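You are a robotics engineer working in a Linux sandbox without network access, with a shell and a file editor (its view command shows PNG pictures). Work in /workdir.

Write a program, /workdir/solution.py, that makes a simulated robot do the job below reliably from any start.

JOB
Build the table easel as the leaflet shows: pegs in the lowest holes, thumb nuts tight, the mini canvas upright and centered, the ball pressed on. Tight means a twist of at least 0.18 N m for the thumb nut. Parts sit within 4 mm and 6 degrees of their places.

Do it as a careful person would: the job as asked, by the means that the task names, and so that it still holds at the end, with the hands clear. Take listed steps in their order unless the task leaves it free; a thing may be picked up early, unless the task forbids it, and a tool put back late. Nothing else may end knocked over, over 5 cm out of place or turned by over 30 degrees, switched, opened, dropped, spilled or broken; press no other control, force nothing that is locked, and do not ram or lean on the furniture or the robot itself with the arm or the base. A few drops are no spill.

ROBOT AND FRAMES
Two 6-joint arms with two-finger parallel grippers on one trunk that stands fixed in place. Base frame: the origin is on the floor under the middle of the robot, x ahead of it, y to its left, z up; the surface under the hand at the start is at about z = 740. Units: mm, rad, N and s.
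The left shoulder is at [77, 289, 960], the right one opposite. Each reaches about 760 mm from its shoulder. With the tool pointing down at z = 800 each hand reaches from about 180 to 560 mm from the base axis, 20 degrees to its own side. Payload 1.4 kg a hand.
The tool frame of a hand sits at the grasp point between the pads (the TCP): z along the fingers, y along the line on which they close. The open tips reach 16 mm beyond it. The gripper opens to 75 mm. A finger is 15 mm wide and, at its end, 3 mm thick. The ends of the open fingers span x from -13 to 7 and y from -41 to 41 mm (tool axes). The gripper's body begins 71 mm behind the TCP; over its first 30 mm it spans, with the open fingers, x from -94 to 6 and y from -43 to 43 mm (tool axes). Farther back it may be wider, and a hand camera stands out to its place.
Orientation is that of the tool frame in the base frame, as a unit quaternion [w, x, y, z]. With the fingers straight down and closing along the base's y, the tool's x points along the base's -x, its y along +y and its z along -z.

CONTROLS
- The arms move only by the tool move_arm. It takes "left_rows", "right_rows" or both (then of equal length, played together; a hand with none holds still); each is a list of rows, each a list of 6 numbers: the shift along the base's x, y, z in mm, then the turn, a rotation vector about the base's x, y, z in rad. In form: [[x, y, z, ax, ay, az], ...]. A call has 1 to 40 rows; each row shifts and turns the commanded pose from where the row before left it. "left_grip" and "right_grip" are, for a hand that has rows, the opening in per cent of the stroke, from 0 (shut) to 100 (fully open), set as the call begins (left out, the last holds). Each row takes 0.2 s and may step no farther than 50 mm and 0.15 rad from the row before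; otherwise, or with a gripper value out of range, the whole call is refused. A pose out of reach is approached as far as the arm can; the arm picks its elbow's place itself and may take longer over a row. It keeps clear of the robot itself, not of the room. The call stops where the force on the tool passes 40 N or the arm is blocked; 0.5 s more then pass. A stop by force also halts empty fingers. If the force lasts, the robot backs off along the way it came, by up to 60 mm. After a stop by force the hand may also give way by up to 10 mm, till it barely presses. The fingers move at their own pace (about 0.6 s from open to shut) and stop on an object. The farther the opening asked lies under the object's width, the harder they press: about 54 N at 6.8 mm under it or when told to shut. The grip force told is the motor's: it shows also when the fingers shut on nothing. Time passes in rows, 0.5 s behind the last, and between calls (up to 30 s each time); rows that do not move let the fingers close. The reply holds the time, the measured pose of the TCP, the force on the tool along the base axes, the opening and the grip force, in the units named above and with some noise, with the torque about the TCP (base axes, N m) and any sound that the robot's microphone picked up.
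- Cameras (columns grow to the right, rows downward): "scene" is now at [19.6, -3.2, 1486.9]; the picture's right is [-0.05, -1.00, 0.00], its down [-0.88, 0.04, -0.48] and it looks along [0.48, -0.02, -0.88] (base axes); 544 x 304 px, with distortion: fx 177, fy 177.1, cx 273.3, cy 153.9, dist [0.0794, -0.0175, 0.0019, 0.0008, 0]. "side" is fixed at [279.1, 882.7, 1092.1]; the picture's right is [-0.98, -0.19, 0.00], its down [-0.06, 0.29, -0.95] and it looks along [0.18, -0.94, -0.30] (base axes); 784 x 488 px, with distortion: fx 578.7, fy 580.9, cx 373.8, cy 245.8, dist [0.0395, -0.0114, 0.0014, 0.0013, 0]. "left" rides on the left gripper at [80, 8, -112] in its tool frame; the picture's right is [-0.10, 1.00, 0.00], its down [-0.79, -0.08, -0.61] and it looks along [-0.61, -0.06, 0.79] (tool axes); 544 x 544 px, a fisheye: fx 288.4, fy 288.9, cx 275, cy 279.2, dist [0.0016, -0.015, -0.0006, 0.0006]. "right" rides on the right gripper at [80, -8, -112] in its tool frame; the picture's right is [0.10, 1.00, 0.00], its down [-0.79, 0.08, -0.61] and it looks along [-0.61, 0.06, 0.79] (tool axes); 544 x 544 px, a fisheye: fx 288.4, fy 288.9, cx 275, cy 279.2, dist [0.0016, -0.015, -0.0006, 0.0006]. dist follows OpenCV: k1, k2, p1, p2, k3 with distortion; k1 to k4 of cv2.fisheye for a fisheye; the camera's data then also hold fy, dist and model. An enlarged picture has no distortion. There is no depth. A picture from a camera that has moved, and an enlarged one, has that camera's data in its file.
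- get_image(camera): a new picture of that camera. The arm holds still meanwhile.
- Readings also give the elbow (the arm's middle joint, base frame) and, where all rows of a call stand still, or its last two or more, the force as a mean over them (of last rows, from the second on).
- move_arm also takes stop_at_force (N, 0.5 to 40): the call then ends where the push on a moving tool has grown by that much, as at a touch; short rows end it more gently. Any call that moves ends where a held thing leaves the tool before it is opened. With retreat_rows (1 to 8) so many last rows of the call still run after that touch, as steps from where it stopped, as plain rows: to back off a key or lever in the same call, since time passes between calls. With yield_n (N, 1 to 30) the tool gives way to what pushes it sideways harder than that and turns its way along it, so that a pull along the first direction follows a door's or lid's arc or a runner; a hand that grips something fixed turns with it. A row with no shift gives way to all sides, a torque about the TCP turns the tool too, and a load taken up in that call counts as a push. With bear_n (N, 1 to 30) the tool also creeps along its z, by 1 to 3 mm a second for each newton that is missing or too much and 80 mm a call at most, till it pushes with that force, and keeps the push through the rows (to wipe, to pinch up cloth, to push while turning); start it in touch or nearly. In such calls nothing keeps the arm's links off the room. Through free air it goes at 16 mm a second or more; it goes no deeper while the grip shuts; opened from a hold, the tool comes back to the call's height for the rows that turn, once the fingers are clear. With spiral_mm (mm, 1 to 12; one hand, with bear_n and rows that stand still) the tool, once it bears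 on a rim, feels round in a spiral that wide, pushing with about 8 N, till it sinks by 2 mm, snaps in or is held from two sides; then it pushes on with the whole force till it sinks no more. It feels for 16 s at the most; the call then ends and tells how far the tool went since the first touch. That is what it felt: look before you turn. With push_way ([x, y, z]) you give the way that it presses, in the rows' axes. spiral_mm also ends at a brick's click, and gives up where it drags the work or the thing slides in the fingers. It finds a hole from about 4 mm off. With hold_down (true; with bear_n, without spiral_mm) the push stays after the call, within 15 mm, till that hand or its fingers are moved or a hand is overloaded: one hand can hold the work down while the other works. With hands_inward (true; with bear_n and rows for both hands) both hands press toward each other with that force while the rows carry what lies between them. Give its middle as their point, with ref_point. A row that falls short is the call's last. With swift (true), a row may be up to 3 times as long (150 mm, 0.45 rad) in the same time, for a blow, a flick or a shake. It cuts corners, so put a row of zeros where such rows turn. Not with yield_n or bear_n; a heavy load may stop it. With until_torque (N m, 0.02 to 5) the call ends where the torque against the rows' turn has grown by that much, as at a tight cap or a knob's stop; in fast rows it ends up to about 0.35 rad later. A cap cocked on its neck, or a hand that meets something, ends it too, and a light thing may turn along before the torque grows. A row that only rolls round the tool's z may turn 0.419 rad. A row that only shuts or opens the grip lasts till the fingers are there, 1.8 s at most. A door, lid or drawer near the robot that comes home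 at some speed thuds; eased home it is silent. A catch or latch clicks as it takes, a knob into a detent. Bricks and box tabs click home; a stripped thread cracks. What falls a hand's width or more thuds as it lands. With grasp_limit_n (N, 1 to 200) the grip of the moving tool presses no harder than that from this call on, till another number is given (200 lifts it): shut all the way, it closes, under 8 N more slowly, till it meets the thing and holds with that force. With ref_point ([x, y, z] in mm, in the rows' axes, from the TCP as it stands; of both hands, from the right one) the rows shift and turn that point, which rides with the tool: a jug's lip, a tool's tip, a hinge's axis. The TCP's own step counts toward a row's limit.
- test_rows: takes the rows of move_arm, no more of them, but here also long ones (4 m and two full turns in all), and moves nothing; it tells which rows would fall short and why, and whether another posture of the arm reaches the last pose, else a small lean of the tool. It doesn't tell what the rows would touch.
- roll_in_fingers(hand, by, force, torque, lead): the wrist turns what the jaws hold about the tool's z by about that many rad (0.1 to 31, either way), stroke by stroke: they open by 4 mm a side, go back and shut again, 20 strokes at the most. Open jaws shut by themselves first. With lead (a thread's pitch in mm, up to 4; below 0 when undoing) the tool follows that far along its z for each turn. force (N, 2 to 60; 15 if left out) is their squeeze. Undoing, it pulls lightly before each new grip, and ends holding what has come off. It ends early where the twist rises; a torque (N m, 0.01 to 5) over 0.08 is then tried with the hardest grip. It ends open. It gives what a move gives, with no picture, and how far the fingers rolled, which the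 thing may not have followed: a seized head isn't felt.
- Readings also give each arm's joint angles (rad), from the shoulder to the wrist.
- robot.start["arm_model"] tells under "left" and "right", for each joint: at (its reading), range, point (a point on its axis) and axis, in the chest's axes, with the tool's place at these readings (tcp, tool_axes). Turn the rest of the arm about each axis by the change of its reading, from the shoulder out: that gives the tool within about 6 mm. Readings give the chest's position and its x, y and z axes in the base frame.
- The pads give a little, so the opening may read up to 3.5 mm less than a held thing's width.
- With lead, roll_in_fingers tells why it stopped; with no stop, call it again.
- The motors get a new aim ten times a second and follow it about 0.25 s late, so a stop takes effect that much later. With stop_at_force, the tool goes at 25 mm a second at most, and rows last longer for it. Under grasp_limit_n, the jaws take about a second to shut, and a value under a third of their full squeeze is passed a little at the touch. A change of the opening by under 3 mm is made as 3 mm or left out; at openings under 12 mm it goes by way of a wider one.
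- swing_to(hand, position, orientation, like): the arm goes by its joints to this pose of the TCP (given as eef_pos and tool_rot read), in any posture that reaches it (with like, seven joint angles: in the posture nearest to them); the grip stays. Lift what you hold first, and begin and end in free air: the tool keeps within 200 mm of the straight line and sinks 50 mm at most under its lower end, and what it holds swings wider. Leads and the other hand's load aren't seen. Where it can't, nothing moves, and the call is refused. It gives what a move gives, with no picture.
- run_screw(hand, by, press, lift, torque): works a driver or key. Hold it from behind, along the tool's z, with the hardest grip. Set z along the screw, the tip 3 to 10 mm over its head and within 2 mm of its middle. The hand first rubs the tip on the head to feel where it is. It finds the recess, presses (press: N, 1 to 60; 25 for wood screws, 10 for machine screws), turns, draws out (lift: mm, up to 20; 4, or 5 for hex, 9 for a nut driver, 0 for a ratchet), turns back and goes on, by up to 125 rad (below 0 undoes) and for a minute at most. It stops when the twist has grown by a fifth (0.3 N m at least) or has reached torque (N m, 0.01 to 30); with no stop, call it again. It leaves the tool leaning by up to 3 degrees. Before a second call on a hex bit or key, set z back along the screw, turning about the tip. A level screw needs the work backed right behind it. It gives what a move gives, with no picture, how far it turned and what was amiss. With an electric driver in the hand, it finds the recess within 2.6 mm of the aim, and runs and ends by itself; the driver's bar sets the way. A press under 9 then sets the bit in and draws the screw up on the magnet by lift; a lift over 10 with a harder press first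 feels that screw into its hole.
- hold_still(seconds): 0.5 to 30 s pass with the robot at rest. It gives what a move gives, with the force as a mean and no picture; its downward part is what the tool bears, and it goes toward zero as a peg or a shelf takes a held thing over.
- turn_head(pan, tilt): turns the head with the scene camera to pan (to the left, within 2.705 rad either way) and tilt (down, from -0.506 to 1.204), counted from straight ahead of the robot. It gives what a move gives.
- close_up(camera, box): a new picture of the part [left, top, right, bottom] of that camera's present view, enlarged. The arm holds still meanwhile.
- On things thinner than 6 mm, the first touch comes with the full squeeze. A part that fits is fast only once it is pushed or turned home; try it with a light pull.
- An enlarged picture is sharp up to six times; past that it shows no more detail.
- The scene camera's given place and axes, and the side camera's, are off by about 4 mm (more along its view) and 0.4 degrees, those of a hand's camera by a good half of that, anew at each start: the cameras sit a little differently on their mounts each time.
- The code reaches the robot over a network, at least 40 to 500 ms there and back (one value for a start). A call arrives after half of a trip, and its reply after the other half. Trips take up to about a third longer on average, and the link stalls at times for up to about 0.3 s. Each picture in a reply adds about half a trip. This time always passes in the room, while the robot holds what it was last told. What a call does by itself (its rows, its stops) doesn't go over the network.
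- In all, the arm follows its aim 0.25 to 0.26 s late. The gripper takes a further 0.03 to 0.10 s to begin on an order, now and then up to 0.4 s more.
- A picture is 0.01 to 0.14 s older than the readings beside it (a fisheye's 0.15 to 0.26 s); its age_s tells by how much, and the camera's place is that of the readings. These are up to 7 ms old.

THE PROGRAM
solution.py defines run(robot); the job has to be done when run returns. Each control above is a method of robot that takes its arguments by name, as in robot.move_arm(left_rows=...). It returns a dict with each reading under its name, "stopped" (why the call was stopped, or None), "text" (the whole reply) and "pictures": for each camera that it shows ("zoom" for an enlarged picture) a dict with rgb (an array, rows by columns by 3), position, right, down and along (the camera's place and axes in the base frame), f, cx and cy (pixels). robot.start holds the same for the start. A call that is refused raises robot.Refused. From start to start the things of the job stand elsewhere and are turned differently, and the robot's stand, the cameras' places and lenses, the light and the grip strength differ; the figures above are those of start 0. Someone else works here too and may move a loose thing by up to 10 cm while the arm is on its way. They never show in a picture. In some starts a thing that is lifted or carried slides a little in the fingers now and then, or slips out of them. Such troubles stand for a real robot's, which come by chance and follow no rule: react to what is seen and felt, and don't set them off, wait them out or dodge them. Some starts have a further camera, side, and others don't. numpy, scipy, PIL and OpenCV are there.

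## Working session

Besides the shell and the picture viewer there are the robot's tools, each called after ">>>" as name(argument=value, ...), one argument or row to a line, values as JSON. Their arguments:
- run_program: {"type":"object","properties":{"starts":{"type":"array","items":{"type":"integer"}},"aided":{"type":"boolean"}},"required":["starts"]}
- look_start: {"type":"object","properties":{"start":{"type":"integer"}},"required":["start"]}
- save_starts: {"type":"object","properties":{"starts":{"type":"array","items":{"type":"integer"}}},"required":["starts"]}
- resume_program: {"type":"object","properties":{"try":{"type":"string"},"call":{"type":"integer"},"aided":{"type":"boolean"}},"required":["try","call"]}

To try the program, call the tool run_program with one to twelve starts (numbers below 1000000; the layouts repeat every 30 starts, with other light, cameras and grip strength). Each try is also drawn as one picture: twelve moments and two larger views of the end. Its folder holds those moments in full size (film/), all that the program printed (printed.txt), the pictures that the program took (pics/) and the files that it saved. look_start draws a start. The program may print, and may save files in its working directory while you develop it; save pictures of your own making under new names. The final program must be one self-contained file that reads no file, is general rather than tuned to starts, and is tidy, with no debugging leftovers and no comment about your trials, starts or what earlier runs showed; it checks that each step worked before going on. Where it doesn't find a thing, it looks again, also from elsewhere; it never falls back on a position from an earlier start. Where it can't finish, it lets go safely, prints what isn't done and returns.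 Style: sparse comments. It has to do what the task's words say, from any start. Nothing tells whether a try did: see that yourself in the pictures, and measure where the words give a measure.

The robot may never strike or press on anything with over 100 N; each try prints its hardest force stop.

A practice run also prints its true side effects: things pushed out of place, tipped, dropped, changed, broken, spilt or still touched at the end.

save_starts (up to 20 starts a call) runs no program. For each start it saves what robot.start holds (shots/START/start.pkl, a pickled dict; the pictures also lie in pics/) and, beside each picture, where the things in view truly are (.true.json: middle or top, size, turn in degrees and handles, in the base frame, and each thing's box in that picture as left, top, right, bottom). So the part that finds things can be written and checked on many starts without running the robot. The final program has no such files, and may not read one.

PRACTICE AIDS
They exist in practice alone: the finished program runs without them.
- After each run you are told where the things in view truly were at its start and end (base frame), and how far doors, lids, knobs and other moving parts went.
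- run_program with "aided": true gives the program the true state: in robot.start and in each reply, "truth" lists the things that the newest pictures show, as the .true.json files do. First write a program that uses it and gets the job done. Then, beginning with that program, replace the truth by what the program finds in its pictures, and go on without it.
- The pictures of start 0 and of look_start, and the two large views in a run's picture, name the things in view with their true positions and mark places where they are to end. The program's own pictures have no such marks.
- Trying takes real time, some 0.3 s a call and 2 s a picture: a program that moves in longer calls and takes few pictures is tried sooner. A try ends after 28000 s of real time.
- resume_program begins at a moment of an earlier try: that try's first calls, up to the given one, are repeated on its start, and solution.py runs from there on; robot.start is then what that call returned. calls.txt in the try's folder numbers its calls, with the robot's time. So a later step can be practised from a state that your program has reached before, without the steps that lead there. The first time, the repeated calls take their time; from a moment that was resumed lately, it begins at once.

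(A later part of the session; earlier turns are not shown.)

```bash
cd /workdir && cat src/l_nut.py src/m_site.py src/n_build.py
```

```text
# ---------------------------------------------------------------- the thumb nuts and the ball

NOTCH = 7.5 * DEG
KNOB_PITCHES = np.arange(-6, 7) * NOTCH
KNOB_GRIPS = np.array([frame((0, 0, 13), rot(EY * a) @ -EZ, EY) @ shift(z=-PAD) for a in KNOB_PITCHES])
KNOB_GAP, TWIST = 37.0, 0.28


class Fastener(Fitter):
    def knob_frame(self, seat):
        return pose(self.seated[seat].world()[:3, 3], self.beam()[:3, :3])

    def stroke_plan(self, seat, wanted):
        """The arm, the grip and the angle of the longest stroke round a knob's axis, up to the notches wanted."""
        grips = np.array([turn(EZ, -a * NOTCH) for a in range(48)]) @ KNOB_GRIPS[:, None]
        T = self.knob_frame(seat) @ grips
        runs = np.stack([T, T @ shift(z=-30)], 2)
        bodies = [t for t in self.things if t is not self.seated[seat]] + self.fixtures
        plans = []
        for arm in self.arms:
            q, room = arm.joints(runs)
            ok = (room > (0.12, 0.05)).all(-1) & (np.abs(q - np.roll(q, 1, 1)).max((2, 3)) < 0.35)
            ok[ok] = self.room_cost(arm, runs[ok], np.full(ok.sum(), KNOB_GAP + 3), bodies) < 3
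            notches = np.cumprod([np.roll(ok, -k, 1) for k in range(wanted + 1)], 0).sum(0) - 1
            merit = notches - 2 * np.abs(KNOB_PITCHES + 2 * NOTCH)[:, None] + np.clip(room[..., 0], 0, 0.5)
            best = np.unravel_index(merit.argmax(), merit.shape)
            plans.append((merit[best], arm, grips[best], notches[best] * NOTCH))
        return max(plans, key=lambda p: p[0])[1:]

    def straddle(self, seat, wanted):
        """Sets open fingers round a knob that has been put on."""
        arm, grip, span = self.stroke_plan(seat, wanted)
        log("STROKE", arm.hand, span / DEG)
        if span < min(2, wanted - 1) * NOTCH:
            raise Trouble(f"no hand can work the {seat.kind}")
        self.park(self.other(arm))
        self.go(arm, arm.joints(self.knob_frame(seat) @ grip @ shift(z=-30))[0], KNOB_GAP + 3)
        for back in (12, 0):
            self.find_seated(arm, seat)
            arm.slide(self.knob_frame(seat) @ grip @ shift(z=-back), 6, trust=0.4)
        return arm, grip, span

    def wind(self, arm, seat, grip, angle, pace=NOTCH, **options):
        """Swings the hand round the stud to that angle from the start of its stroke."""
        W = self.knob_frame(seat) @ shift(z=-1)
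        now = 1.5 - wrap(yaw_of(inv(W) @ arm.T @ inv(grip)) + 1.5)
        angles = np.linspace(now, angle, int(abs(angle - now) / pace) + 2)[1:]
        return arm.trace([W @ turn(EZ, -a) @ grip for a in angles], 1, 3, **options)

    def tighten(self, seat):
        """Runs the nut down in long strokes, then makes it tight in a slow one that stops at the twist."""
        arm, grip, span = self.straddle(seat, 21)
        turned, unseen, snug = 0.0, 0.0, False
        while turned < 60:
            angle, pace, stop = (min(span, 26 * DEG), 1.5 * DEG, TWIST) if snug else (span, NOTCH, TWIST / 2)
            reply = self.wind(arm, seat, grip, angle, pace, gap=0, trust=0, until_torque=stop)
            twist = np.dot(reply[arm.hand + "_wrist_torque"], self.beam()[:3, 2])
            met, gripped = "torque" in (arm.stopped or ""), 21 < arm.gap < 28
            log("  stroke", snug, met, round(twist, 2), arm.gap, arm.force)
            if not gripped or arm.stopped and not met:
                raise Trouble("the fingers lost the nut")
            tight, snug = snug and (met or twist > TWIST + 0.04), met or twist > 0.2
            self.wind(arm, seat, grip, 0, gap=KNOB_GAP, trust=0.3)
            turned, unseen = turned + angle, unseen + angle
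            if unseen > 7 or snug:
                unseen = 0.0
                self.find_seated(arm, seat, RIVALS[:3] if tight else ())
                if tight and self.height(seat) < 2.2:
                    self.fastened.add(seat)
                    return self.withdraw(arm)
        raise Trouble("the nut doesn't get tight")

    def press(self, seat):
        """Pushes the ball till it snaps on, keeping the hand on the mast's line as the arm bends."""
        arm = self.straddle(seat, 1)[0]
        for most in (18, 26, 33):
            arm.set_gap(0)
            T, way, depth, snapped = arm.T, self.guide(seat)[:3, 2], 0, False
            while 21 < arm.gap < 28 and depth < 50 and not (snapped or arm.stopped or arm.force @ way > most):
                depth += 2
                snapped = "snap" in arm.trace([moved(T, -way * depth)], trust=0.8, pushing=way)["text"]
                log("  press", depth, arm.force, snapped)
            if not arm.stopped:
                arm.trace(line(moved(T, -way * depth), moved(T, -way), 5), trust=0)
            arm.set_gap(KNOB_GAP)
            if snapped:
                self.fastened.add(seat)
                return self.withdraw(arm)
            self.find_seated(arm, seat)
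            arm.slide(T, 3, trust=1)
        raise Trouble("the ball doesn't snap on")


# ---------------------------------------------------------------- choosing where the easel is built

STAGING = 2.0
YARD = Shape(GREY).box((-125, 125), (-107, 107), (0, 60)).done()


def built_before(seat, T):
    """Stand-ins for the easel on a base at T as it is when the seat's turn comes."""
    return [Node(T, shape=SHAPES["base"])] + [Node(T @ BEAM @ s.poses[0], shape=SHAPES[s.kind])
                                              for s in SEATS[:SEATS.index(seat)]]


class Planner(Fastener):
    def menu(self, seat):
        """Runs of tool poses (base's axes) that seat a part clear of the easel, their openings, and costs by arm."""
        thing, on_table = self.of_kind(seat.kind)[-seat.side], shift(0, 0, TABLE)
        coming, shut, width, dislike = grips_for(thing, seat.kind == "canvas")
        taking = np.array([self.pick_costs(a, thing, coming, opening(coming, shut, width), dislike) for a in self.arms])
        if seat.kind != "canvas":
            taking = np.minimum(taking, dislike + STAGING)
        runs = (BEAM @ seat.ways[None] @ shut[:, None, None]).reshape(-1, 4, 4, 4)
        grip = np.repeat(np.arange(len(shut)), len(seat.poses))
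        _, first, which = np.unique(runs[:, 0].reshape(-1, 16).round(2) + 0.0, True, True, axis=0)
        cost = np.full((2, len(first)), NEVER)
        for row, values in zip(cost, taking):
            np.minimum.at(row, which.ravel(), values[grip])
        runs, gaps = runs[first], np.minimum(75, width[grip[first]] + 10)
        keep = np.flatnonzero((cost.min(0) < NEVER) & (runs[:, 0, 2, 2] < 0.3))
        keep = keep[np.argsort(cost.min(0)[keep] + self.rng.uniform(0, 2, len(keep)))[:600]]
        for gap in np.unique(gaps[keep]):
            k = keep[gaps[keep] == gap]
            clear = hand_gaps((on_table @ runs[k]).reshape(-1, 4, 4), gap, built_before(seat, on_table), 5)
            cost[:, k] += strain(clear.reshape(-1, 4).min(1), 7, 1)
        keep = keep[cost.min(0)[keep] < NEVER][:220]
        return runs[keep], gaps[keep], cost[:, keep]

    def movables(self):
        return [t for t in self.things if t.kind in GRIPS and t.kind not in ("base", "canvas") and t.parent is None]

    def clear(self, area):
        for thing in self.movables():
            if part_gaps(thing.kind, thing.world()[None], [area], False)[0] < 0:
                self.clear_away(thing)

    def hemmed_in(self, thing):
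        """Whether the easel, once it has grown, would keep the hands from a part."""
        seat = [s for s in SEATS if s.kind == thing.kind][-1]
        later = self.taking_cost(thing, [t for t in self.things if t.kind != "base"] + built_before(seat, self.site))
        return later > 8 and later > self.taking_cost(thing) + 4

    def sites(self):
        """Poses of the base from which every part can be seated, and their costs."""
        grid = [(x, y, a) for x in np.arange(self.edge + 100, 560, 20) for y in np.arange(-200, 241, 25)
                for a in np.arange(24) * 15 * DEG]
        T = np.array([shift(x, y, TABLE) @ turn(EZ, a) for x, y, a in grid] + [self.base().world()])
        T = T[apply(T, CLOUDS["base"])[..., 0].min(1) > self.edge + 3]
        fixed = [t for t in self.things if t.kind in ("holder", "block", "canvas")] + self.fixtures
        cost = strain(part_gaps("base", T, fixed + [self.lane()], False), 40, 10)
        for thing in self.movables():
            own = apply(np.linalg.inv(T), apply(thing.world(), CLOUDS[thing.kind][::3]))
            cost += 1.2 * (np.abs(own[..., :2]) < YARD.high[:2]).all(2).any(1)
        menus = {seat: self.menu(seat) for seat in SEATS}
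        for seat in sorted(SEATS, key=lambda s: len(menus[s][0])):
            T, cost = T[cost < NEVER], cost[cost < NEVER]
            runs, _, extra = menus[seat]
            ends = T[:, None, None] @ runs[:, ::3]
            cost += np.min([(self.reach_cost(a, ends) + e).min(1, initial=NEVER) for a, e in zip(self.arms, extra)], 0)
        best = np.argsort(cost)[:40]
        T, cost = T[best], cost[best]
        for i in np.flatnonzero(cost < NEVER):
            for seat, (runs, gaps, extra) in menus.items():
                free, hindered = [], []
                for arm, e in zip(self.arms, extra):
                    plain = self.reach_cost(arm, T[i] @ runs) + e
                    k = np.argsort(plain)[:12]
                    poses = (T[i] @ runs[k]).reshape(-1, 4, 4)
                    limbs = Space(arm, None, built_before(seat, T[i]) + fixed, 0).limbs(arm.joints(poses)[0]) + 4
                    clear = np.minimum(limbs, hand_gaps(poses, gaps[k].max(), fixed + [PLATFORM], NEVER))
                    free.append(plain.min())
                    hindered.append((plain[k] + strain(clear.reshape(-1, 4).min(1), 20, 4)).min())
                cost[i] += min(hindered) - min(free)
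        return T[cost < NEVER], cost[cost < NEVER]

    def carry(self, thing, plan):
        if plan is None:
            raise Trouble(f"the {thing.kind} can't be moved")
        self.pick(thing, plan)
        self.put_down(plan.arm, plan.goal)

    def clear_away(self, thing):
        spots, crowding = self.spots(thing)
        near = norm(apply(spots, [thing.shape.centre])[:, 0, :2] - self.site[:2, 3], axis=1)
        cost = crowding + np.maximum(0, 260 - near) / 50
        best = np.argsort(cost)[:60]
        self.carry(thing, self.transfer_plan(thing, spots[best], cost[best]))

    def make_site(self):
        """Clears the place chosen for the easel and sets the base down there."""
        base = self.base()
        if self.site is None:
            T, cost = self.sites()
            if not len(T):
                raise Trouble("there is no place to build the easel")
            self.site = T[np.argmin(cost - 1.5 * np.isclose(T, base.world()).all((1, 2)))]
            self.reserved = [Node(self.site, shape=YARD), self.lane()]
            log("SITE", self.site[:3, 3], yaw_of(self.site) / DEG, cost.min())
        self.clear(self.reserved[0])
        for thing in self.movables():
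            if self.hemmed_in(thing):
                log("HEMMED", thing.kind)
                self.clear_away(thing)
        for _ in range(4):
            d = gap_between(base.world(), self.site)
            if norm(d[:2]) < 14 and abs(d[5]) < 6 * DEG:
                return
            plan = self.transfer_plan(base, self.site[None], np.zeros(1))
            log("BASE", plan and (plan.arm.hand, plan.cost))
            if plan is None or plan.cost > 12:
                spots = np.array([moved(self.site @ turn(EZ, a * 20 * DEG), (x, y, 0)) for a in range(18)
                                  for x in (0, 40) for y in (-60, 0, 60)])
                spots = spots[apply(spots, CLOUDS["base"])[..., 0].min(1) > self.edge]
                cost = strain(part_gaps("base", spots, [t for t in self.things if t is not base], False), 25, 8)
                halfway = self.transfer_plan(base, spots, cost + np.abs(gap_between(spots, self.site)[:, 5]))
                log("HALFWAY", halfway and (halfway.arm.hand, halfway.cost))
                plan = halfway if plan is None or halfway and halfway.cost + 5 < plan.cost else plan
            self.carry(base, plan)
            self.look_at(plan.arm, base, 10)
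        raise Trouble("the base can't be brought to its place")


# ---------------------------------------------------------------- the job

# How far a part may stand out from its seat, and how far a nut or the ball may before it is made fast.
HIGHEST = dict(upright=1.6, peg=2.6, ledge=2, rail=1.6, nut=2.5, mast=2, canvas=2.2, clamp=2.5, ball=2.5)
HIGHEST_LOOSE = dict(nut=8.5, ball=4.5)


class Builder(Planner):
    def prepare(self):
        for arm in self.arms:
            self.aim_camera(arm)
            arm.follow([PARKED])
        self.first_survey()
        if not self.of_kind("base"):
            raise Trouble("the base can't be found")
        self.base().loosen()
        for arm in self.arms:
            self.calibrate(arm)
            self.park(arm)
        self.align_head()
        self.search()

    def line_up(self, arm, seat):
        """Brings the held part before its seat and returns the pose to seat it in."""
        thing = arm.held
        for _ in range(3):
            cost, P = self.seat_costs(arm, seat, thing, inv(thing.local())[None], np.array([arm.gap]),
                                      self.guide(seat), -2.5)
            log("line up", cost)
            if cost[0] >= NEVER:
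                raise Trouble(f"the {thing.kind} is held badly")
            before = thing.local()
            self.go(arm, arm.joints(self.tool_at(arm, seat, P[0], seat.travel + 18))[0])
            self.check_hold(arm)
            slid = gap_between(before, thing.local())
            if norm(slid[:3]) + 100 * norm(slid[3:]) < 8:
                break
        return P[0]

    def lead_in(self, arm, seat, P, mouths):
        self.at_seat = seat
        for mouth in mouths:
            self.thread(arm, seat, P, mouth)
        if seat.kind in HIGHEST_LOOSE:
            arm.slide(self.tool_at(arm, seat, P, 3 if seat.kind == "nut" else 0), 3, trust=0)
        else:
            self.send_home(arm, seat, P)
        self.release(arm, seat, P)
        self.withdraw(arm)
        self.at_seat = None
        self.find_seated(arm, seat, RIVALS)
        self.dismiss_eye()

    def insert(self, seat):
        arm = next((a for a in self.arms if a.held), None) or self.fetch(seat)
        P = self.line_up(arm, seat)
        self.post_eye(arm, seat, P, seat.mouths[0])
        self.sight(arm, seat, P, seat.mouths[0], 8)
        save(f"{SEATS.index(seat)}h", self, P=P)
        self.lead_in(arm, seat, P, seat.mouths)

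    def reseat(self, seat, afresh):
        """Takes hold of a part that doesn't sit as it should and works it home, if need be from the start."""
        thing, P = self.seated[seat], seat.poses[0]
        plan = self.direct_plan(seat, thing)
        arm = plan.arm
        log("RESEAT", seat.kind, arm.hand, plan.cost, afresh)
        if plan.cost >= NEVER:
            raise Trouble(f"the {seat.kind} can't be taken hold of again")
        self.park(self.other(arm))
        self.go(arm, arm.joints(self.approach(thing.world() @ plan.shut)[2])[0], plan.gap)
        for step in (1, 0):
            self.find_seated(arm, seat)
            arm.slide(self.approach(thing.world() @ plan.shut)[step], 6, trust=0.4)
        self.close_on(thing, plan)
        del self.seated[seat]
        self.at_seat = seat
        self.post_eye(arm, seat, P, 10)
        out = self.sight(arm, seat, P, 10, 8)[1]
        self.lead_in(arm, seat, P, [m for m in seat.mouths if m < out + 2 or afresh and m == seat.mouths[-1]])

    def astray(self, seat):
        d = self.offset(self.seated[seat], seat, seat.poses[0])
        if seat.kind == "canvas":
            return abs(d[0]) > 2.3 or abs(d[1]) > 4 or norm(d[3:]) > 5 * DEG
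        return norm(np.cross(d[:3], seat.out)) > 5 or norm(np.cross(d[3:], seat.out)) > 7 * DEG

    def sits_well(self, seat):
        loose = seat.kind in HIGHEST_LOOSE and seat not in self.fastened
        return self.height(seat) < (HIGHEST_LOOSE if loose else HIGHEST)[seat.kind] and not self.astray(seat)

    def adopt(self, seat):
        """Looks whether a part that is lost or in doubt is in its place."""
        if seat not in self.seated:
            thing = new_thing(seat.kind, self.guide(seat) @ seat.poses[0])
            self.seated[seat] = thing.put(inv(self.base().world()) @ thing.T, self.base())
            self.things.append(thing)
        self.seated[seat].doubted = False
        if not self.inspect(seat):
            self.things.remove(self.seated.pop(seat))
            self.survey()

    def install(self, seat):
        lost = seat not in self.seated and not self.loose(seat.kind) and not any(a.held for a in self.arms)
        if lost or seat in self.seated and self.seated[seat].doubted:
            self.adopt(seat)
        if seat not in self.seated:
            if seat.kind == "canvas":
                self.clear(self.lane())
            self.insert(seat)
        self.put_right(seat)
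        if seat.kind in HIGHEST_LOOSE and seat not in self.fastened:
            (self.tighten if seat.kind == "nut" else self.press)(seat)

    def put_right(self, seat):
        for attempt in range(3):
            if self.sits_well(seat) or self.inspect(seat) and self.sits_well(seat):
                return
            if seat in self.fastened:
                self.fastened.remove(seat)
            else:
                self.reseat(seat, attempt > 0 or self.astray(seat))
        if not self.sits_well(seat):
            raise Trouble(f"the {seat.kind} doesn't sit in its place")

    def check(self, seat):
        if seat in self.seated and not self.inspect(seat):
            self.seated[seat].doubted = True
        self.install(seat)

    def lay_down(self, arm):
        thing = arm.held
        rest = min(resting(thing.kind), key=lambda T: -T[2, :3] @ thing.taken_from[2, :3])
        spots, cost = self.spots(thing, rest if thing.kind == "canvas" else thing.taken_from)
        runs = self.approach(spots @ inv(thing.local()))
        cost = cost + self.reach_cost(arm, runs)
        best = np.argsort(cost)[:60]
        bodies = [t for t in self.things if t is not thing] + self.fixtures
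        cost = cost[best] + self.room_cost(arm, runs[best], np.full(len(best), min(75, arm.gap + 13)), bodies)
        self.put_down(arm, spots[best[cost.argmin()]])

    def free_hands(self, keep=()):
        """Draws the hands back from the work and lays down what they hold, save the kinds to keep."""
        ways = [self.guide(self.at_seat)[:3, :3] @ self.at_seat.out] if self.at_seat else []
        for arm in sorted(self.arms, key=lambda a: a.held is None):
            if arm.held and arm.gap < 2:
                self.things.remove(arm.held)
                arm.held = None
            if arm.held is None and arm.gap < KNOB_GAP - 2:
                arm.set_gap(KNOB_GAP)
            if arm.held and self.at_seat:
                out = self.offset(arm.held, self.at_seat, self.at_seat.poses[0])[:3] @ self.at_seat.out
                arm.slide(moved(arm.T, ways[0] * max(0, self.at_seat.travel + 10 - out)), 6)
            self.withdraw(arm, ways)
        self.eye = self.at_seat = None
        for arm in self.arms:
            if arm.held and arm.held.kind not in keep:
                self.park(self.other(arm))
                self.lay_down(arm)

    def persist(self, step, *args):
        for attempt in range(7):
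            try:
                if attempt:
                    self.free_hands(["canvas"] * (attempt % 3 > 0))
                    self.survey()
                return step(*args)
            except (Trouble, ValueError, self.robot.Refused) as trouble:
                log("TROUBLE", trouble, "" if isinstance(trouble, Trouble) else traceback.format_exc())
                save(f"t{self.robot.calls}", self)
                last = trouble
        raise Trouble(last)
```

```bash
cd /workdir && cat src/i_plot.py src/j_survey.py; cat summ.sh seg.sh off.py; ls runs | tail -20
```

```text
# ---------------------------------------------------------------- finding things on the table

CELL, CORNER = 1.5, np.array([120.0, -620.0])
GROUND = np.dstack(np.meshgrid(CORNER[0] + CELL * np.arange(560), CORNER[1] + CELL * np.arange(940), TABLE,
                               indexing="ij")).astype(np.float32)
HUES = {WOOD: (8, 28), BRASS: (8, 29), BROWN: (28, 39), RED: (39, 62), BLUE: (-178, -145)}
KIT = dict(base=1, ledge=1, rail=1, clamp=1, upright=2, mast=1, nut=2, ball=1, peg=2, block=1, canvas=1)

# The turns in which each part can rest on the table, the usual one first.
AS_IS, OVER, ON_BACK, ON_FRONT = (turn(EX, a * DEG) for a in (0, 180, -90, 90))
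ON_SIDE = turn(EY, 90 * DEG)
RESTS = dict(upright=[ON_BACK, ON_SIDE], peg=[ON_BACK, AS_IS], ledge=[AS_IS, OVER, ON_BACK, ON_FRONT],
             rail=[AS_IS, ON_BACK], nut=[AS_IS, OVER, ON_BACK], mast=[ON_BACK, ON_SIDE], canvas=[AS_IS, ON_BACK, ON_FRONT],
             clamp=[AS_IS, OVER, ON_BACK, ON_FRONT, ON_SIDE, OVER @ ON_SIDE])


def resting(kind):
    turns = RESTS.get(kind, [AS_IS])
    return [shift(z=TABLE - apply(R, SHAPES[kind].verts)[:, 2].min() * (kind != "base")) @ R for R in turns]


def grown(mask, cells):
    return cv2.dilate(mask.astype(np.uint8), cv2.getStructuringElement(cv2.MORPH_ELLIPSE, (2 * cells + 1,) * 2)) > 0


def closed(mask, cells):
    return ~grown(~grown(mask, cells), cells)


class Plot:
    """Pictures from one camera position, laid flat on the table and sorted by colour."""

    def __init__(self, views):
        self.views, self.eye = views, views[0].node.world()[:3, 3]
        rgb, self.unknown = np.zeros(GROUND.shape, np.float32), np.ones(GROUND.shape[:2], bool)
        for view in views:
            own = apply(inv(view.node.world()), GROUND.reshape(-1, 3)).reshape(GROUND.shape)
            uv = view.pixels(own).astype(np.float32)
            inside = ((uv > 0) & (uv < (view.w - 1, view.h - 1))).all(2) & (own[..., 2] > 0.3 * norm(own, axis=2))
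            rgb[inside] = cv2.remap(view.smooth, uv, None, cv2.INTER_LINEAR)[inside]
            self.unknown &= ~inside
        middle = ~self.unknown & (np.abs(GROUND[..., 0] - 470) < 160) & (np.abs(GROUND[..., 1] - 100) < 500)
        dull = rgb[middle & (np.ptp(rgb, axis=2) < 0.25 * rgb.max(2)) & (rgb.max(2) > 50)]
        rgb = cv2.GaussianBlur(rgb, (3, 3), 0.6) / (np.median(dull, 0) if len(dull) else 120)
        a, b = ((rgb[..., 0] - rgb[..., k]) / (rgb.sum(2) + 0.2) for k in (2, 1))
        vivid, hue, light = np.hypot(a, b), np.arctan2(b, a) / DEG, rgb.mean(2)
        self.tinted = {t: (vivid > 0.11) & (hue > low) & (hue < high) for t, (low, high) in HUES.items()}
        self.tinted[WHITE] = (vivid < 0.11) & (light > 1.33)
        self.tinted[BLACK] = light < 0.33
        self.grey = (vivid < 0.045) & (light > 0.78) & (light < 1.25)

    def cells(self, points):
        """Where points show on the plot, as column and row."""
        scale = (self.eye[2] - TABLE) / np.maximum(self.eye[2] - points[..., 2:], 20)
        return ((self.eye[:2] + (points[..., :2] - self.eye[:2]) * scale - CORNER) / CELL)[..., ::-1]

    def outline(self, hulls, T, size=GROUND.shape[:2], origin=0, step=1):
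        mask = np.zeros(size, np.uint8)
        for hull in hulls:
            corners = ((self.cells(apply(T, hull)) - origin) / step * 8).round().astype(np.int32)
            cv2.fillConvexPoly(mask, cv2.convexHull(corners), 1, shift=3)
        return mask > 0

    def cover(self, body, margin=2):
        self.unknown |= grown(self.outline(body.shape.hulls, body.world()), margin)

    def table_limits(self):
        """The x of the table's near edge, and the y of its right and left edges."""
        def run_end(share, start, way):
            bare = np.r_[share[start::way], 0] > 0.12
            return start + way * bare.argmin()

        near = run_end(self.grey[:, 180:720].mean(1), 230, -1)
        across = self.grey[near + 6:near + 260].mean(0)
        return CORNER[0] + CELL * near, *(CORNER[1] + CELL * run_end(across, 420, way) for way in (-1, 1))

    def leaflet(self):
        """A wedge behind the lower edge of the large white sheet."""
        _, labels, stats, _ = cv2.connectedComponentsWithStats(closed(self.tinted[WHITE] & ~self.unknown, 2).astype(np.uint8))
        if len(stats) < 2 or stats[1:, 4].max() < 2500:
            return None
        hull = cv2.convexHull(np.argwhere(labels == 1 + stats[1:, 4].argmax()).astype(np.int32))
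        corners = CORNER + CELL * cv2.approxPolyDP(hull, 6, True)[:, 0]
        a, b = max(zip(corners, np.roll(corners, 1, 0)), key=lambda e: abs(e[0][1] - e[1][1]) - 0.8 * (e[0][0] + e[1][0]))
        along = unit(np.r_[b - a, 0])
        back = np.cross(along, EZ) * np.sign(along[1])
        ends = [np.r_[p, TABLE] + along * k for p, k in ((a, -12), (b, 12))]
        return Node(np.eye(4), shape=Shape(WHITE).solid([p + back * d + EZ * z for p in ends
                                                         for d, z in ((-3, 0), (135, 275), (230, 0))]).done())

    def matches(self, hulls, rest, patch):
        """Poses in which the hulls' outline agrees with the patch, with scores of up to 1, the best first."""
        patch = closed(patch & ~self.unknown, 2)
        points = np.vstack(hulls)
        centre = (points.min(0) + points.max(0)) / 2
        radius, height = norm(points - centre, axis=1).max(), apply(rest, centre)[2]
        rest = moved(rest, -apply(rest, centre) * (1, 1, 0))
        step, found = 2 if radius > 60 else 1, []
        layers = [np.where(self.unknown, 0, np.where(patch, 1, np.where(self.tinted[BLACK], 0.3, -1))), patch]
        layers = [cv2.blur(m.astype(np.float32), (step, step))[::step, ::step] for m in layers]
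        area = self.outline(hulls, shift(450) @ rest).sum()
        _, _, stats, middles = cv2.connectedComponentsWithStats(patch.astype(np.uint8))
        blobs = np.flatnonzero(stats[1:, 4] > 0.3 * area) + 1
        for i in sorted(blobs, key=lambda i: abs(math.log(stats[i, 4] / area)))[:5]:
            xy = self.eye[:2] + (CORNER + CELL * middles[i, ::-1] - self.eye[:2]) * (self.eye[2] - height) / (
                self.eye[2] - TABLE)
            for yaw in np.linspace(0, 2 * math.pi, int(np.clip(radius / 4, 6, 30)) * 4, endpoint=False):
                found.append(self._slide(hulls, shift(*xy) @ turn(EZ, yaw) @ rest, height, layers, stats[i], step))
            if max(score for score, _ in found) > 0.8:
                break
        return sorted(found, key=lambda f: -f[0])

    def _slide(self, hulls, T, height, layers, stats, step):
        """Slides one outline over one blob."""
        spread = self.cells(apply(T, np.vstack(hulls))) / step
        origin = np.floor(spread.min(0)) - 4
        size = np.minimum(np.ceil(spread.max(0)) + 5 - origin, 500).astype(int)
        body = self.outline(hulls, T, size[::-1], origin * step, step)
        ring = grown(body, 4 // step + 1) & ~grown(body, 1)
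        spare = np.maximum(size - stats[2:4] // step, 0) + 3
        low, span = stats[:2] // step - spare, stats[2:4] // step + 2 * spare
        window = np.float32([[1, 0, -low[0]], [0, 1, -low[1]]])
        inside, around = (cv2.matchTemplate(cv2.warpAffine(layer, window, tuple(span)), np.float32(m), cv2.TM_CCORR) / max(1, m.sum())
                          for layer, m in zip(layers, (body, ring)))
        _, score, _, at = cv2.minMaxLoc(inside - 0.8 * around)
        d = (low + at - origin)[::-1] * step * CELL * (self.eye[2] - height) / (self.eye[2] - TABLE)
        return score, moved(T, (*d, 0))

    def find(self, kind, others):
        """The best likeness of a part among the patches that nothing explains yet, checked against the edges."""
        shape, tried = SHAPES[kind], []
        hulls = [h for h, tint in zip(shape.hulls, shape.tints) if tint == shape.tint]
        patch = self.tinted[shape.tint] | (self.tinted[BLUE] | self.tinted[BLACK]) * (kind == "canvas")
        for i, rest in enumerate(resting(kind)):
            found, poses = self.matches(hulls, rest, patch), []
            for score, T in found:
                if score > max(0.35, found[0][0] - 0.15) and len(poses) < 4 and not any(alike(kind, T, P) for P in poses):
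                    poses.append(T)
                    thing = new_thing(kind, T, 3, 350 / shape.radius)
                    Fit(self.views, [thing], others, 9, 1)
                    fit = Fit(self.views, [thing], others, 4, 2)
                    log("   try", kind, i, round(score, 2), T[:2, 3], round(yaw_of(T) / DEG), round(fit.likeness(thing), 2))
                    if fit.quality(thing) > 0.5:
                        tried.append((fit.likeness(thing) + score / 2 + 0.06 * (i == 0), thing))
        if tried:
            return new_thing(kind, max(tried, key=lambda t: t[0])[1].world(), 4, 0.7)
        return None

    def share(self, body, mask):
        """How much of the body's outline is in the mask."""
        return mask[self.outline(body.shape.hulls, body.world())].mean()


def alike(kind, A, B):
    """Whether two poses of a part differ by little, or only by a turn that leaves it the same."""
    if norm(apply(A, SHAPES[kind].centre) - apply(B, SHAPES[kind].centre)) > 12:
        return False
    same = (A[:3, :3] * B[:3, :3]).sum(0)
    same[0] = abs(same[0]) if kind in ("rail", "block", "upright", "mast") else same[0]
    return same[2] > 0.85 and (kind in ("peg", "nut", "ball") or same[0] > 0.85)


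# ---------------------------------------------------------------- keeping track of where things are

CUBE = np.array([(x, y, z) for x in (-1, 1) for y in (-1, 1) for z in (-1, 1)], float)
STAND = SHAPES["holder"].hulls + [hull + (0, 0, 6) for hull in SHAPES["canvas"].hulls]


class Surveyor(Bench):
    def overview(self):
        for arm in self.arms:
            self.park(arm)
        if self.head is None:
            self.robot.turn_head(pan=0, tilt=1.07)
            whole = View(self.robot.get_image(camera="scene")["pictures"]["scene"])
            uv = whole.project([(x, y, TABLE) for x in (170, 900) for y in (-560, 740)])
            low, half = np.maximum(uv.min(0), 4), (np.minimum(uv.max(0), (whole.w - 5, whole.h - 5)) - uv.min(0)) / 2
            self.tiles = [[int(v) for v in np.r_[low + half * k - 4, low + half * k + half + 4]]
                          for k in ((0, 0), (0, 1), (1, 0), (1, 1))]
            self.head = Node(whole.T)
        self.overview_views = [View(self.robot.close_up(camera="scene", box=box)["pictures"]["zoom"]) for box in self.tiles]
        for view in self.overview_views:
            view.node = self.head
        return Plot(self.overview_views)

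    def mask_room(self, plot, beyond=0):
        plot.unknown |= ((GROUND[..., 0] < self.edge - beyond) | (GROUND[..., 1] < self.ends[0])
                         | (GROUND[..., 1] > self.ends[1]))
        for body in self.fixtures + self.hands():
            plot.cover(body, 0)
        plot.unknown |= plot.outline(PLATFORM.shape.hulls[:1], np.eye(4))
        for arm in self.arms:
            balls = limb_balls(arm, *arm.links(arm.q[None])[:2])[0]
            plot.unknown |= plot.outline([c + 0.7 * r * CUBE for c, r in zip(balls, LIMB_RADII) if c[2] + r < plot.eye[2]],
                                         np.eye(4))

    def first_survey(self):
        plot = self.overview()
        self.edge, *self.ends = plot.table_limits()
        self.mask_room(plot)
        if not self.find_stand(plot):
            raise Trouble("the canvas and its holder can't be found")
        self.fixtures = [body for body in [plot.leaflet()] if body]
        self.mask_room(plot)
        self.find_missing(plot)

    def find_stand(self, plot):
        """Finds the canvas standing in its holder."""
        found = plot.matches(STAND, shift(z=TABLE), plot.tinted[BLUE] | plot.tinted[BLACK] | plot.tinted[WHITE])
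        log("stand", found and found[0][0])
        if not found or found[0][0] < 0.5:
            return False
        T = found[0][1]
        facing = np.sign((plot.eye - T[:3, 3]) @ T[:3, 1])
        face = plot.outline([np.array([(x, 9 * facing, z) for x in (-80, 80) for z in (45, 140)])], T)
        painted = (plot.tinted[BLUE] | plot.tinted[BLACK])[face].mean() > 0.4
        T = T @ turn(EZ, math.pi * (painted == (facing > 0)))
        stand = [new_thing("holder", T, 5, 2), new_thing("canvas", T @ shift(z=6), 5, 2)]
        fit = Fit(plot.views, stand, [], 10)
        if self.things and fit.quality(stand[1]) < 0.6:
            return False
        self.things = [t for t in self.things if t.kind not in ("holder", "canvas")] + stand
        for thing in stand:
            thing.put(thing.local(), play=lying_play(T, 4, 1.5))
            plot.cover(thing, 4)
        return True

    def missing(self):
        return [kind for kind, n in KIT.items() for _ in range(n - len(self.of_kind(kind)))]

    def find_missing(self, plot):
        for kind in self.missing():
            thing = plot.find(kind, self.things + self.hands())
            log("found", kind, thing and middle(thing))
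            if thing:
                self.things.append(thing)
                plot.cover(thing)

    def align_head(self):
        """Brings the first survey into line with what the hands have seen since."""
        self.head.loosen([5, 5, 6, 0.6, 0.6, 0.6])
        for reach in (16, 5):
            fit = Fit(self.overview_views, self.things, [], reach, 2)
        log("head", self.head.play @ self.head.x / MM_DEG, [round(fit.quality(t), 2) for t in self.things])
        for node in fit.nodes:
            fit.keep(node)
        self.head.loosen()

    def confirm(self, plot, group):
        """Checks that a thing, with what hangs on it, is where it was thought to be or hidden from view."""
        thing = group[0]
        if np.mean([plot.share(t, plot.unknown) for t in group]) > 0.6:
            return not thing.doubted
        for t in group[1:]:
            t.loosen()
        thing.put(thing.local(), play=lying_play(thing.local(), 4, 400 / thing.shape.radius))
        for reach in (10, 4):
            fit = Fit(plot.views, group, self.things + self.hands(), reach, 2)
        tinted = plot.share(thing, plot.tinted[thing.shape.tint] | plot.tinted[BLACK] | plot.unknown)
        log("confirm", thing.kind, round(fit.quality(thing), 2), round(tinted, 2))
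        good = fit.quality(thing) > (0.8 if thing.doubted else 0.62) and (tinted > 0.6 or len(group) > 1 or thing.kind == "canvas")
        thing.put(thing.local() if good else thing.T, play=lying_play(thing.T, 3, 1))
        return good

    def survey(self):
        """Looks over the table again and finds what has moved."""
        plot = self.overview()
        self.mask_room(plot)
        lying = [t for t in self.things if t.parent is None]
        if all(t in lying for t in self.of_kind("canvas")) and self.find_stand(plot):
            lying = [t for t in lying if t in self.things]
        for thing in sorted(lying, key=lambda t: -t.shape.radius):
            group = [thing] + [t for t in self.things if t.parent is thing]
            if not self.confirm(plot, group):
                if len(group) > 1 or thing.kind == "holder":
                    self.relocate(plot, group)
                else:
                    self.things.remove(thing)
                    continue
            thing.doubted = False
            for t in group:
                plot.cover(t)
        self.find_missing(plot)
        self.search()

    def relocate(self, plot, group):
        hulls = [apply(inv(group[0].world()) @ t.world(), hull) for t in group for hull in t.shape.hulls]
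        patch = np.any([plot.tinted[t.shape.tint] for t in group], 0) | plot.tinted[BLUE] * (len(group) > 10)
        found = plot.matches(hulls, shift(z=TABLE), patch)
        if found and found[0][0] > 0.5:
            group[0].put(found[0][1])
            self.confirm(plot, group)

    def search(self):
        """Looks with the hands into the places that the head can't see."""
        xs, ys = np.meshgrid(np.arange(self.edge - 30, 800, 22), np.arange(self.ends[0] + 10, self.ends[1], 22))
        ground = np.c_[xs.ravel(), ys.ravel(), np.full(xs.size, TABLE + 7)]
        bodies = self.things + self.fixtures + [PLATFORM]
        ground = ground[np.min([b.shape.distance(apply(inv(b.world()), ground)) for b in self.fixtures + [PLATFORM]], 0) > 0]
        need = np.where(in_view(self.head.world(), ground, bodies + self.hands(), 0), 0.02, 1.0)
        for _ in range(8):
            if not set(self.missing()) - {"block"}:
                return
            options = []
            for arm in self.arms:
                aims = ground[self.rng.choice(len(ground), 12, p=need / need.sum())]
                q = np.vstack([self.viewpoints(arm, aim, 120, 260, 420, 1.5)[:6] for aim in aims])
                for qi in q[self.space(arm).gaps(q) > 35] if len(q) else []:
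                    C = arm.links(qi)[2] @ arm.lens.T
                    seen = in_view(C, ground, bodies + [Node(C @ inv(arm.lens.T), shape=arm.fingers.shape)], 0.7)
                    seen &= norm(ground - C[:3, 3], axis=1) < 480
                    options.append((need @ seen, arm, qi, seen))
            _, arm, q, seen = max(options, key=lambda o: o[0])
            self.go(arm, q)
            view = arm.snap()
            arm.tool.loosen()
            plot = Plot([view])
            self.mask_room(plot, 40)
            for thing in self.things:
                plot.cover(thing, 4)
            self.find_missing(plot)
            need[seen] *= 0.05
            self.park(arm)


def in_view(C, points, bodies, cone):
    own = apply(inv(C), points)
    depth = norm(own, axis=1)
    return (first_hit(bodies, C, own / depth[:, None])[0] > depth - 2) & (own[:, 2] > cone * depth)
#!/bin/bash
# summ.sh NNN : one short block per start
cd /workdir; for d in runs/$1_*; do echo "== $d miss $(grep -c ^MISS $d/log.txt) stir $(grep -c ^STIR $d/log.txt) jam $(grep -c ^JAM $d/log.txt) staged $(grep -c ^put $d/log.txt) calls $(wc -l < $d/calls.txt) last $(grep ^CLOCK $d/log.txt | tail -1 | cut -d' ' -f2-5)"; grep -n -e ^TROUBLE -e ^RESEAT -e ^DONE -e Error -e 'left the tool' -e 'thud' $d/log.txt | cut -c1-110 | head -${2:-8}; grep ^VERDICT $d/log.txt; done
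#!/bin/bash
# seg.sh dir from to : filtered log lines
cd /workdir; sed -n "$2,$3p" runs/$1/log.txt | grep -v -e '^   try' -e '^found' -e '^confirm' -e '^eye' -e 'move_arm stops so far: [0-9]*, the hardest at [0-9]* N$' ${4:+-e '^   watch'} | sed -e "s/\[array.*//" -e "s/[(),']//g" -e 's/np.float64//' -e 's/  */ /g' | awk '/shown/{s=$2;next}{print (s? "w" s:"") $0; s=""}' | cut -c1-170
exec(open('/workdir/fake.py').read())
from PIL import Image
class Null:
    calls=0
    class Refused(Exception): pass
def save(*a,**k): pass
def load(path):
    class U(pickle.Unpickler):
        def persistent_load(self, p):
            return Null() if p[0] == 'robot' else globals()[p[1]] if p[0] == 'class' else SHAPES[p[1]] if p[0] == 'shape' else SEATS[p[1]]
    b, calls, more = U(open('/workdir/runs/' + path, 'rb')).load()
    return b
def pic_of(d,call):
    calls=[l.split() for l in open(f'/workdir/runs/{d}/calls.txt')]
    pc=[int(c[0]) for c in calls if c[3] in('close_up','get_image')]
    pics=sorted([p for p in glob.glob(f'/workdir/runs/{d}/pics/*.png') if not p.split('/')[-1].startswith('000_')],key=lambda p:int(p.split('/')[-1].split('_')[0]))
    p=dict(zip(pc[len(pc)-len(pics):],pics))[call]
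    j=json.load(open(p[:-4]+'.json')); j['rgb']=np.array(Image.open(p).convert('RGB'))
    return View(j)
def write(*ims): cv2.imwrite('/workdir/tmp/a.png',np.hstack(ims)[...,::-1])
031_start2
031_start5
032_start0
032_start2
032_start4
032_start5
032_start6
032_start7
032_start8
032_start9
033_start0
033_start2
033_start4
033_start5
033_start6
033_start7
033_start8
033_start9
034_start6
035_start6
```

```bash
cd /workdir && cat runs/035_start6/log.txt | head -40; cat x12.py; grep -l -e 'left the tool' -e thud runs/*/log.txt; grep -h -e 'left the tool' -e thud runs/*/log.txt | cut -c1-150 | head -20; ls runs/033_start5 | grep -v '^w' | head -50
```

```text
left start [  78.62    6.47 -112.42] [-28.41 -31.35  91.79]
[  79.95    6.08 -112.48] [-28.5  -31.39  91.83] ['stopped', 'text', 'taken', 'truth']
[  80.97    8.11 -112.63] [-28.36 -31.35  91.8 ] 
[  78.18    7.13 -112.8 ] [-28.45 -31.36  91.7 ] 
[  79.1     6.64 -112.74] [-28.57 -31.44  91.75] 
[  80.19    6.57 -111.17] [-28.39 -31.41  91.9 ] 
right start [  79.88   -6.61 -110.95] [-30.74 -27.67  81.07]
[  80.74   -7.33 -111.27] [-30.64 -27.77  81.11] ['stopped', 'text', 'taken', 'truth']
[  80.     -8.4  -111.25] [-30.46 -27.66  81.11] 
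[  79.     -6.82 -111.39] [-30.64 -27.75  81.09] 
[  80.63   -7.17 -112.33] [-30.65 -27.71  81.24] 
[  80.54   -8.1  -111.75] [-30.6  -27.79  81.07] 
def run(robot):
    b = Builder(Spy(robot))
    for arm in b.arms:
        log(arm.hand, 'start', arm.told_mount[:3, 3], rotvec(arm.told_mount[:3, :3]) / DEG)
        for d in ([0, 0, 0, 0, 0, 0], [0, 0, 0, 0, 0, 1.5], [0, 0, 0, 0, 0, -1.5], [0.4, 0, 0, -0.8, 0.6, 0], [0.4, 0.3, 0, -1.4, -0.6, 1]):
            arm.follow([PARKED + d])
            r = robot.get_image(camera=arm.hand); v = View(r['pictures'][arm.hand]); M = inv(arm.read) @ v.T
            log(M[:3, 3], rotvec(M[:3, :3]) / DEG, [k for k in r if k != 'pictures'] if not any(d) else '')
        arm.follow([PARKED])
runs/029_start1/log.txt
runs/030_start1/log.txt
runs/030_start2/log.txt
runs/032_start0/log.txt
runs/033_start0/log.txt
runs/033_start2/log.txt
runs/033_start4/log.txt
runs/033_start6/log.txt
   # 538 move_arm stopped in row 7 (left hand): the held thing left the tool; the commanded pose is now the measured one
TROUBLE the left arm was stopped: stopped in row 7 (left hand): the held thing left the tool; the commanded pose is now the measured one 
   # 34 move_arm stopped in row 4 (left hand): the held thing left the tool; the commanded pose is now the measured one
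   # 31 move_arm stopped in row 5 (left hand): the held thing left the tool; the commanded pose is now the measured one
   # 33 move_arm stopped in row 4 (left hand): the held thing left the tool; the commanded pose is now the measured one
   # 395 move_arm heard: thud stopped in row 22 (right hand): the held thing left the tool; the commanded pose is now the measured one
TROUBLE the right arm was stopped: stopped in row 22 (right hand): the held thing left the tool; the commanded pose is now the measured one 
   # 917 move_arm heard: thud
   # 922 move_arm heard: thud
   # 562 move_arm stops so far: 1, the hardest at 46 N stopped in row 3 (left hand): the held thing left the tool; the commanded pose is now the measu
   # 54 move_arm stopped in row 5 (right hand): the held thing left the tool; the commanded pose is now the measured one
TROUBLE the right arm was stopped: stopped in row 5 (right hand): the held thing left the tool; the commanded pose is now the measured one 
   # 1139 move_arm heard: thud, thud, thud, thud
calls.txt
film
film.png
log.txt
pics
printed.txt
solution.py
state_0.pkl
state_0h.pkl
state_1.pkl
state_10.pkl
state_10h.pkl
state_11.pkl
state_11h.pkl
state_12.pkl
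state_1h.pkl
state_2.pkl
state_2h.pkl
state_3.pkl
state_3h.pkl
state_4.pkl
state_4h.pkl
state_5.pkl
state_5h.pkl
state_6.pkl
state_6h.pkl
state_7.pkl
state_7h.pkl
state_8.pkl
state_8h.pkl
state_9.pkl
state_9h.pkl
state_p.pkl
state_r.pkl
state_t1079.pkl
state_t277.pkl
state_t851.pkl
```

```bash
cd /workdir && for d in 029_start1 030_start1 030_start2 032_start0 033_start4; do echo "=== $d"; n=$(grep -n -m1 'left the tool' runs/$d/log.txt | cut -d: -f1); ./seg.sh $d $((n-7)) $((n+8)) 1 | cut -c1-150; done; grep -h '^hold' runs/03[23]*/log.txt | sed 's/[][]/ /g' | awk '{m=0; for(i=4;i<=6;i++){a=$i<0?-$i:$i; if(a>m)m=a}; r=0; for(i=7;i<=9;i++){a=$i<0?-$i:$i; if(a>r)r=a}; if(m>3.5||r>5)print}' | head -30
```

```text
=== 029_start1
DIRECT ledge right 4.36 [[-0.71 0.0 0.71 -95.66] [0.0 1.0 0.0 0.0] [-0.71 0.0 -0.71 17.66]]
STAGED left 1.01 array[508.32 272.32 740. ]
look ledge 0.97 [1.46 0.77 1.44] [ 3.45 -0.83 0. 0. 0. 0.27] [ 0.14 0.04 -0.3 -0. -0.02 0. ]
look ledge 0.97 [1.47] [-0.32 -0.47 0. 0. 0. -0.09] [-0.11 0.14 -0.37 0.01 0.02 -0. ]
at grip [-0.62 0.92 -0.23 0.24 -0.08 0.09] None [1.37 0.21 0.79]
shut 55.7 56 [-0.11 0.14 0.71]
hold ledge 0.97 [-1.24 0.15 0.08 -0.22 0.21 0.02] 55.7
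 # 538 move_arm stopped in row 7 left hand: the held thing left the tool; the commanded pose is now the measured one
TROUBLE the left arm was stopped: stopped in row 7 left hand: the held thing left the tool; the commanded pose is now the measured one 
SAVED t538 call 538
=== 030_start1
look canvas 0.76 [1.18] [-0.36 1.14 -0. 0. 0. -0.04] [-0.05 0.13 -0.59 -0.31 0.03 0.02]
at grip [ 1.48 0.69 1.93 0.17 -0.59 -0.16] None [-7.67 -0.56 -0.59]
there 57.0 [-7.67 -0.56 -0.59] [canvas [738.0 366.0 821.0] -99.0 90 holder [739.0 366.0 755.0] -99.0 0]
SAVED there call 27
gentle 37.1 [-6.64 -0.44 0.11] [canvas [738.0 366.0 821.0] -99.0 92 holder [740.0 366.0 755.0] -99.0 0]
lift 31.4 [-7.31 -0.33 -1.59] [canvas [735.0 366.0 823.0] -99.0 95 holder [741.0 365.0 756.0] -99.0 1]
lift 25.3 [-6.13 -0.85 -1.39] [canvas [735.0 366.0 824.0] -99.0 96 holder [741.0 365.0 756.0] -99.0 1]
 # 34 move_arm stopped in row 4 left hand: the held thing left the tool; the commanded pose is now the measured one
lift 0.3 [-6.7 -1.3 -1.3] [canvas [742.0 365.0 821.0] -99.0 90 holder [741.0 365.0 755.0] -99.0 0]
firm 0.3 [-5.7 -0.68 -0.79] [canvas [742.0 365.0 821.0] -99.0 90 holder [741.0 365.0 755.0] -99.0 0]
=== 030_start2
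PLAN 8.07183515988244 57.0 40.00000000000001
look canvas 0.76 [1.15] [ 0.18 1.27 0. 0. 0. -0.94] [ 0.07 -0.65 0.49 0.1 0.01 0.01]
look canvas 0.76 [1.17] [-0.19 0.22 0. 0. 0. -0.1 ] [-0.1 0.27 -0.4 0.04 0.05 0.03]
at grip [ 0.01 -0.25 0.74 0.13 -0.11 -0.06] None [-6.19 -0.67 0.2 ]
there 57.1 [-6.19 -0.67 0.2 ] [canvas [721.0 381.0 821.0] -85.0 90 holder [721.0 381.0 755.0] -85.0 0]
SAVED there call 28
gentle 36.0 [ 2.29 -0.07 2.36] [canvas [721.0 381.0 821.0] -86.0 92 holder [723.0 381.0 755.0] -86.0 0]
 # 31 move_arm stopped in row 5 left hand: the held thing left the tool; the commanded pose is now the measured one
lift 27.0 [-2.26 0.19 0.26] [canvas [722.0 381.0 821.0] -86.0 91 holder [723.0 381.0 755.0] -86.0 0]
 # 33 move_arm stopped in row 4 left hand: the held thing left the tool; the commanded pose is now the measured one
lift 8.1 [-8.4 0.1 -0.2] [canvas [727.0 382.0 822.0] -86.0 86 holder [723.0 381.0 755.0] -86.0 0]
lift 0.0 [-6.78 -0.49 -0.79] [canvas [722.0 382.0 821.0] -86.0 90 holder [723.0 381.0 755.0] -86.0 0]
firm 0.0 [-5.14 -0.38 -0.48] [canvas [722.0 382.0 821.0] -86.0 90 holder [723.0 381.0 755.0] -86.0 0]
=== 032_start0
DIRECT nut right 1.18 [[-1.0 0.0 0.0 0.0] [0.0 1.0 0.0 0.0] [0.0 0.0 -1.0 19.0]]
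look nut 0.85 [1.3] [1.25 0.07 0. 0. 0. 0.53] [ 0.13 -0.02 0.67 0. 0.06 0. ]
look nut 0.9 [1.37] [0.01 0.66 0. 0. 0. 1.4 ] [ 0.01 -0.2 -0.39 0. 0.03 -0. ]
at grip [-0.57 -0.37 0.56 0.04 0.09 -0.26] None [ 0.32 -0.12 0.02]
shut 24.4 26 [ 0.17 -0.15 0.1 ]
hold nut 0.79 [ 1.49 0.42 -0.64 0.17 -0.84 0.14] 24.4
line up [0.48]
 # 395 move_arm heard: thud stopped in row 22 right hand: the held thing left the tool; the commanded pose is now the measured one
TROUBLE the right arm was stopped: stopped in row 22 right hand: the held thing left the tool; the commanded pose is now the measured one 
SAVED t395 call 395
stand 0.9533954653003861
=== 033_start4
SAVED p call 45
SITE [410. 25. 740.] 165.0 21.967030518635177
look ledge 0.98 [1.48 0.76 1.46] [-0.43 0.38 0. 0. 0. -0.1 ] [ 0.2 -0.03 0.65 0.03 0.19 0.02]
look ledge 0.99 [1.48] [ 0.04 -0.02 0. 0. 0. -0.01] [ 0.01 -0.05 -0.25 0.01 0.1 0. ]
at grip [ 0.61 1.11 0.6 0.17 -0.05 0.06] None [-0.47 -0.36 1.07]
shut 55.6 56 [-0.5 -0.9 0.96]
hold ledge 0.97 [ 1.59 0.08 0.38 -0.56 0.19 -0.1 ] 55.6
 # 54 move_arm stopped in row 5 right hand: the held thing left the tool; the commanded pose is now the measured one
TROUBLE the right arm was stopped: stopped in row 5 right hand: the held thing left the tool; the commanded pose is now the measured one 
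SAVED t54 call 54
stand 0.8858695652173914
hold base 0.56   0.05 -1.27 -5.16 -0.62 -1.99  0.22  33.8
hold base 0.91   3.8  -1.1  -5.49 -0.13 -1.46  0.14  33.8
hold ledge 0.72   0.89  0.15 -7.01  0.81  1.3  -0.36  55.4
hold ledge 0.66   -0.93  -2.29 -12.77   1.3    5.95   1.72  55.5
hold ledge 0.79  -0.56 -1.39  4.78 -1.95 -2.51 -1.05  55.5
hold ledge 0.46  -2.87 -0.95  5.55  0.25 -1.41  0.56  54.9
hold ledge 0.47  -3.58 -0.3  10.58 -0.1  -4.18  0.79  54.9
hold ledge 0.54    1.56  -0.99 -42.38   0.78  -5.81  -1.11  54.9
hold ledge 0.7  -0.46 -0.42 12.05 -3.23 -0.36 -0.04  54.9
hold ledge 0.6    2.06  -1.23 -20.99   0.63  -5.24  -0.35  55.8
hold ledge 0.54    2.24  -0.7  -23.37   0.64  -8.17  -1.19  55.8
hold ledge 0.66   4.49 -0.78  8.18 -3.22  7.85  2.14  55.8
hold ledge 0.59    2.53  -1.37 -21.38   0.64  -4.14  -0.03  55.8
hold ledge 0.6    2.45  -1.32 -21.6    0.77  -4.22  -0.01  55.8
hold ledge 0.69   1.47 -0.76  7.18 -2.36  3.91  1.36  55.8
hold ledge 0.58    2.7   -1.18 -20.51   0.79  -5.46  -0.52  55.8
hold ledge 0.53    3.36  -0.03 -26.27   0.07  -6.31  -1.01  55.8
hold ledge 0.68   2.43 -1.09 11.71 -4.07  7.12  2.07  55.8
hold ledge 0.52    0.58  -0.77 -22.53   0.77  -7.98  -1.2   55.8
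hold ledge 0.57    0.9   -0.63 -23.34   0.47  -7.35  -1.12  55.8
hold ledge 0.69   3.92 -0.85  8.24 -3.3   7.75  2.05  55.5
hold ledge 0.58    1.54  -1.32 -20.83   0.77  -4.01  -0.31  55.8
hold ledge 0.57    1.72  -1.04 -22.08   0.71  -5.    -0.57  55.8
hold ledge 0.67   2.   -0.75  7.25 -2.76  5.14  1.68  55.8
hold ledge 0.54    4.6   -0.86 -22.52   0.46  -5.96  -0.31  55.8
hold ledge 0.53    4.76  -0.67 -23.5    0.48  -6.34  -0.44  55.8
hold ledge 0.93  -0.7  -0.06 -4.7  -0.45 -0.53  0.03  55.4
hold ledge 0.88   1.03  0.09 -4.08  1.37 -0.01 -0.02  55.4
hold clamp 0.33  -0.06  1.45 11.42  7.46 -0.62 -0.48  49.4
hold clamp 0.68   0.11  0.34  4.05 36.23 -0.73 -0.48  49.4
```

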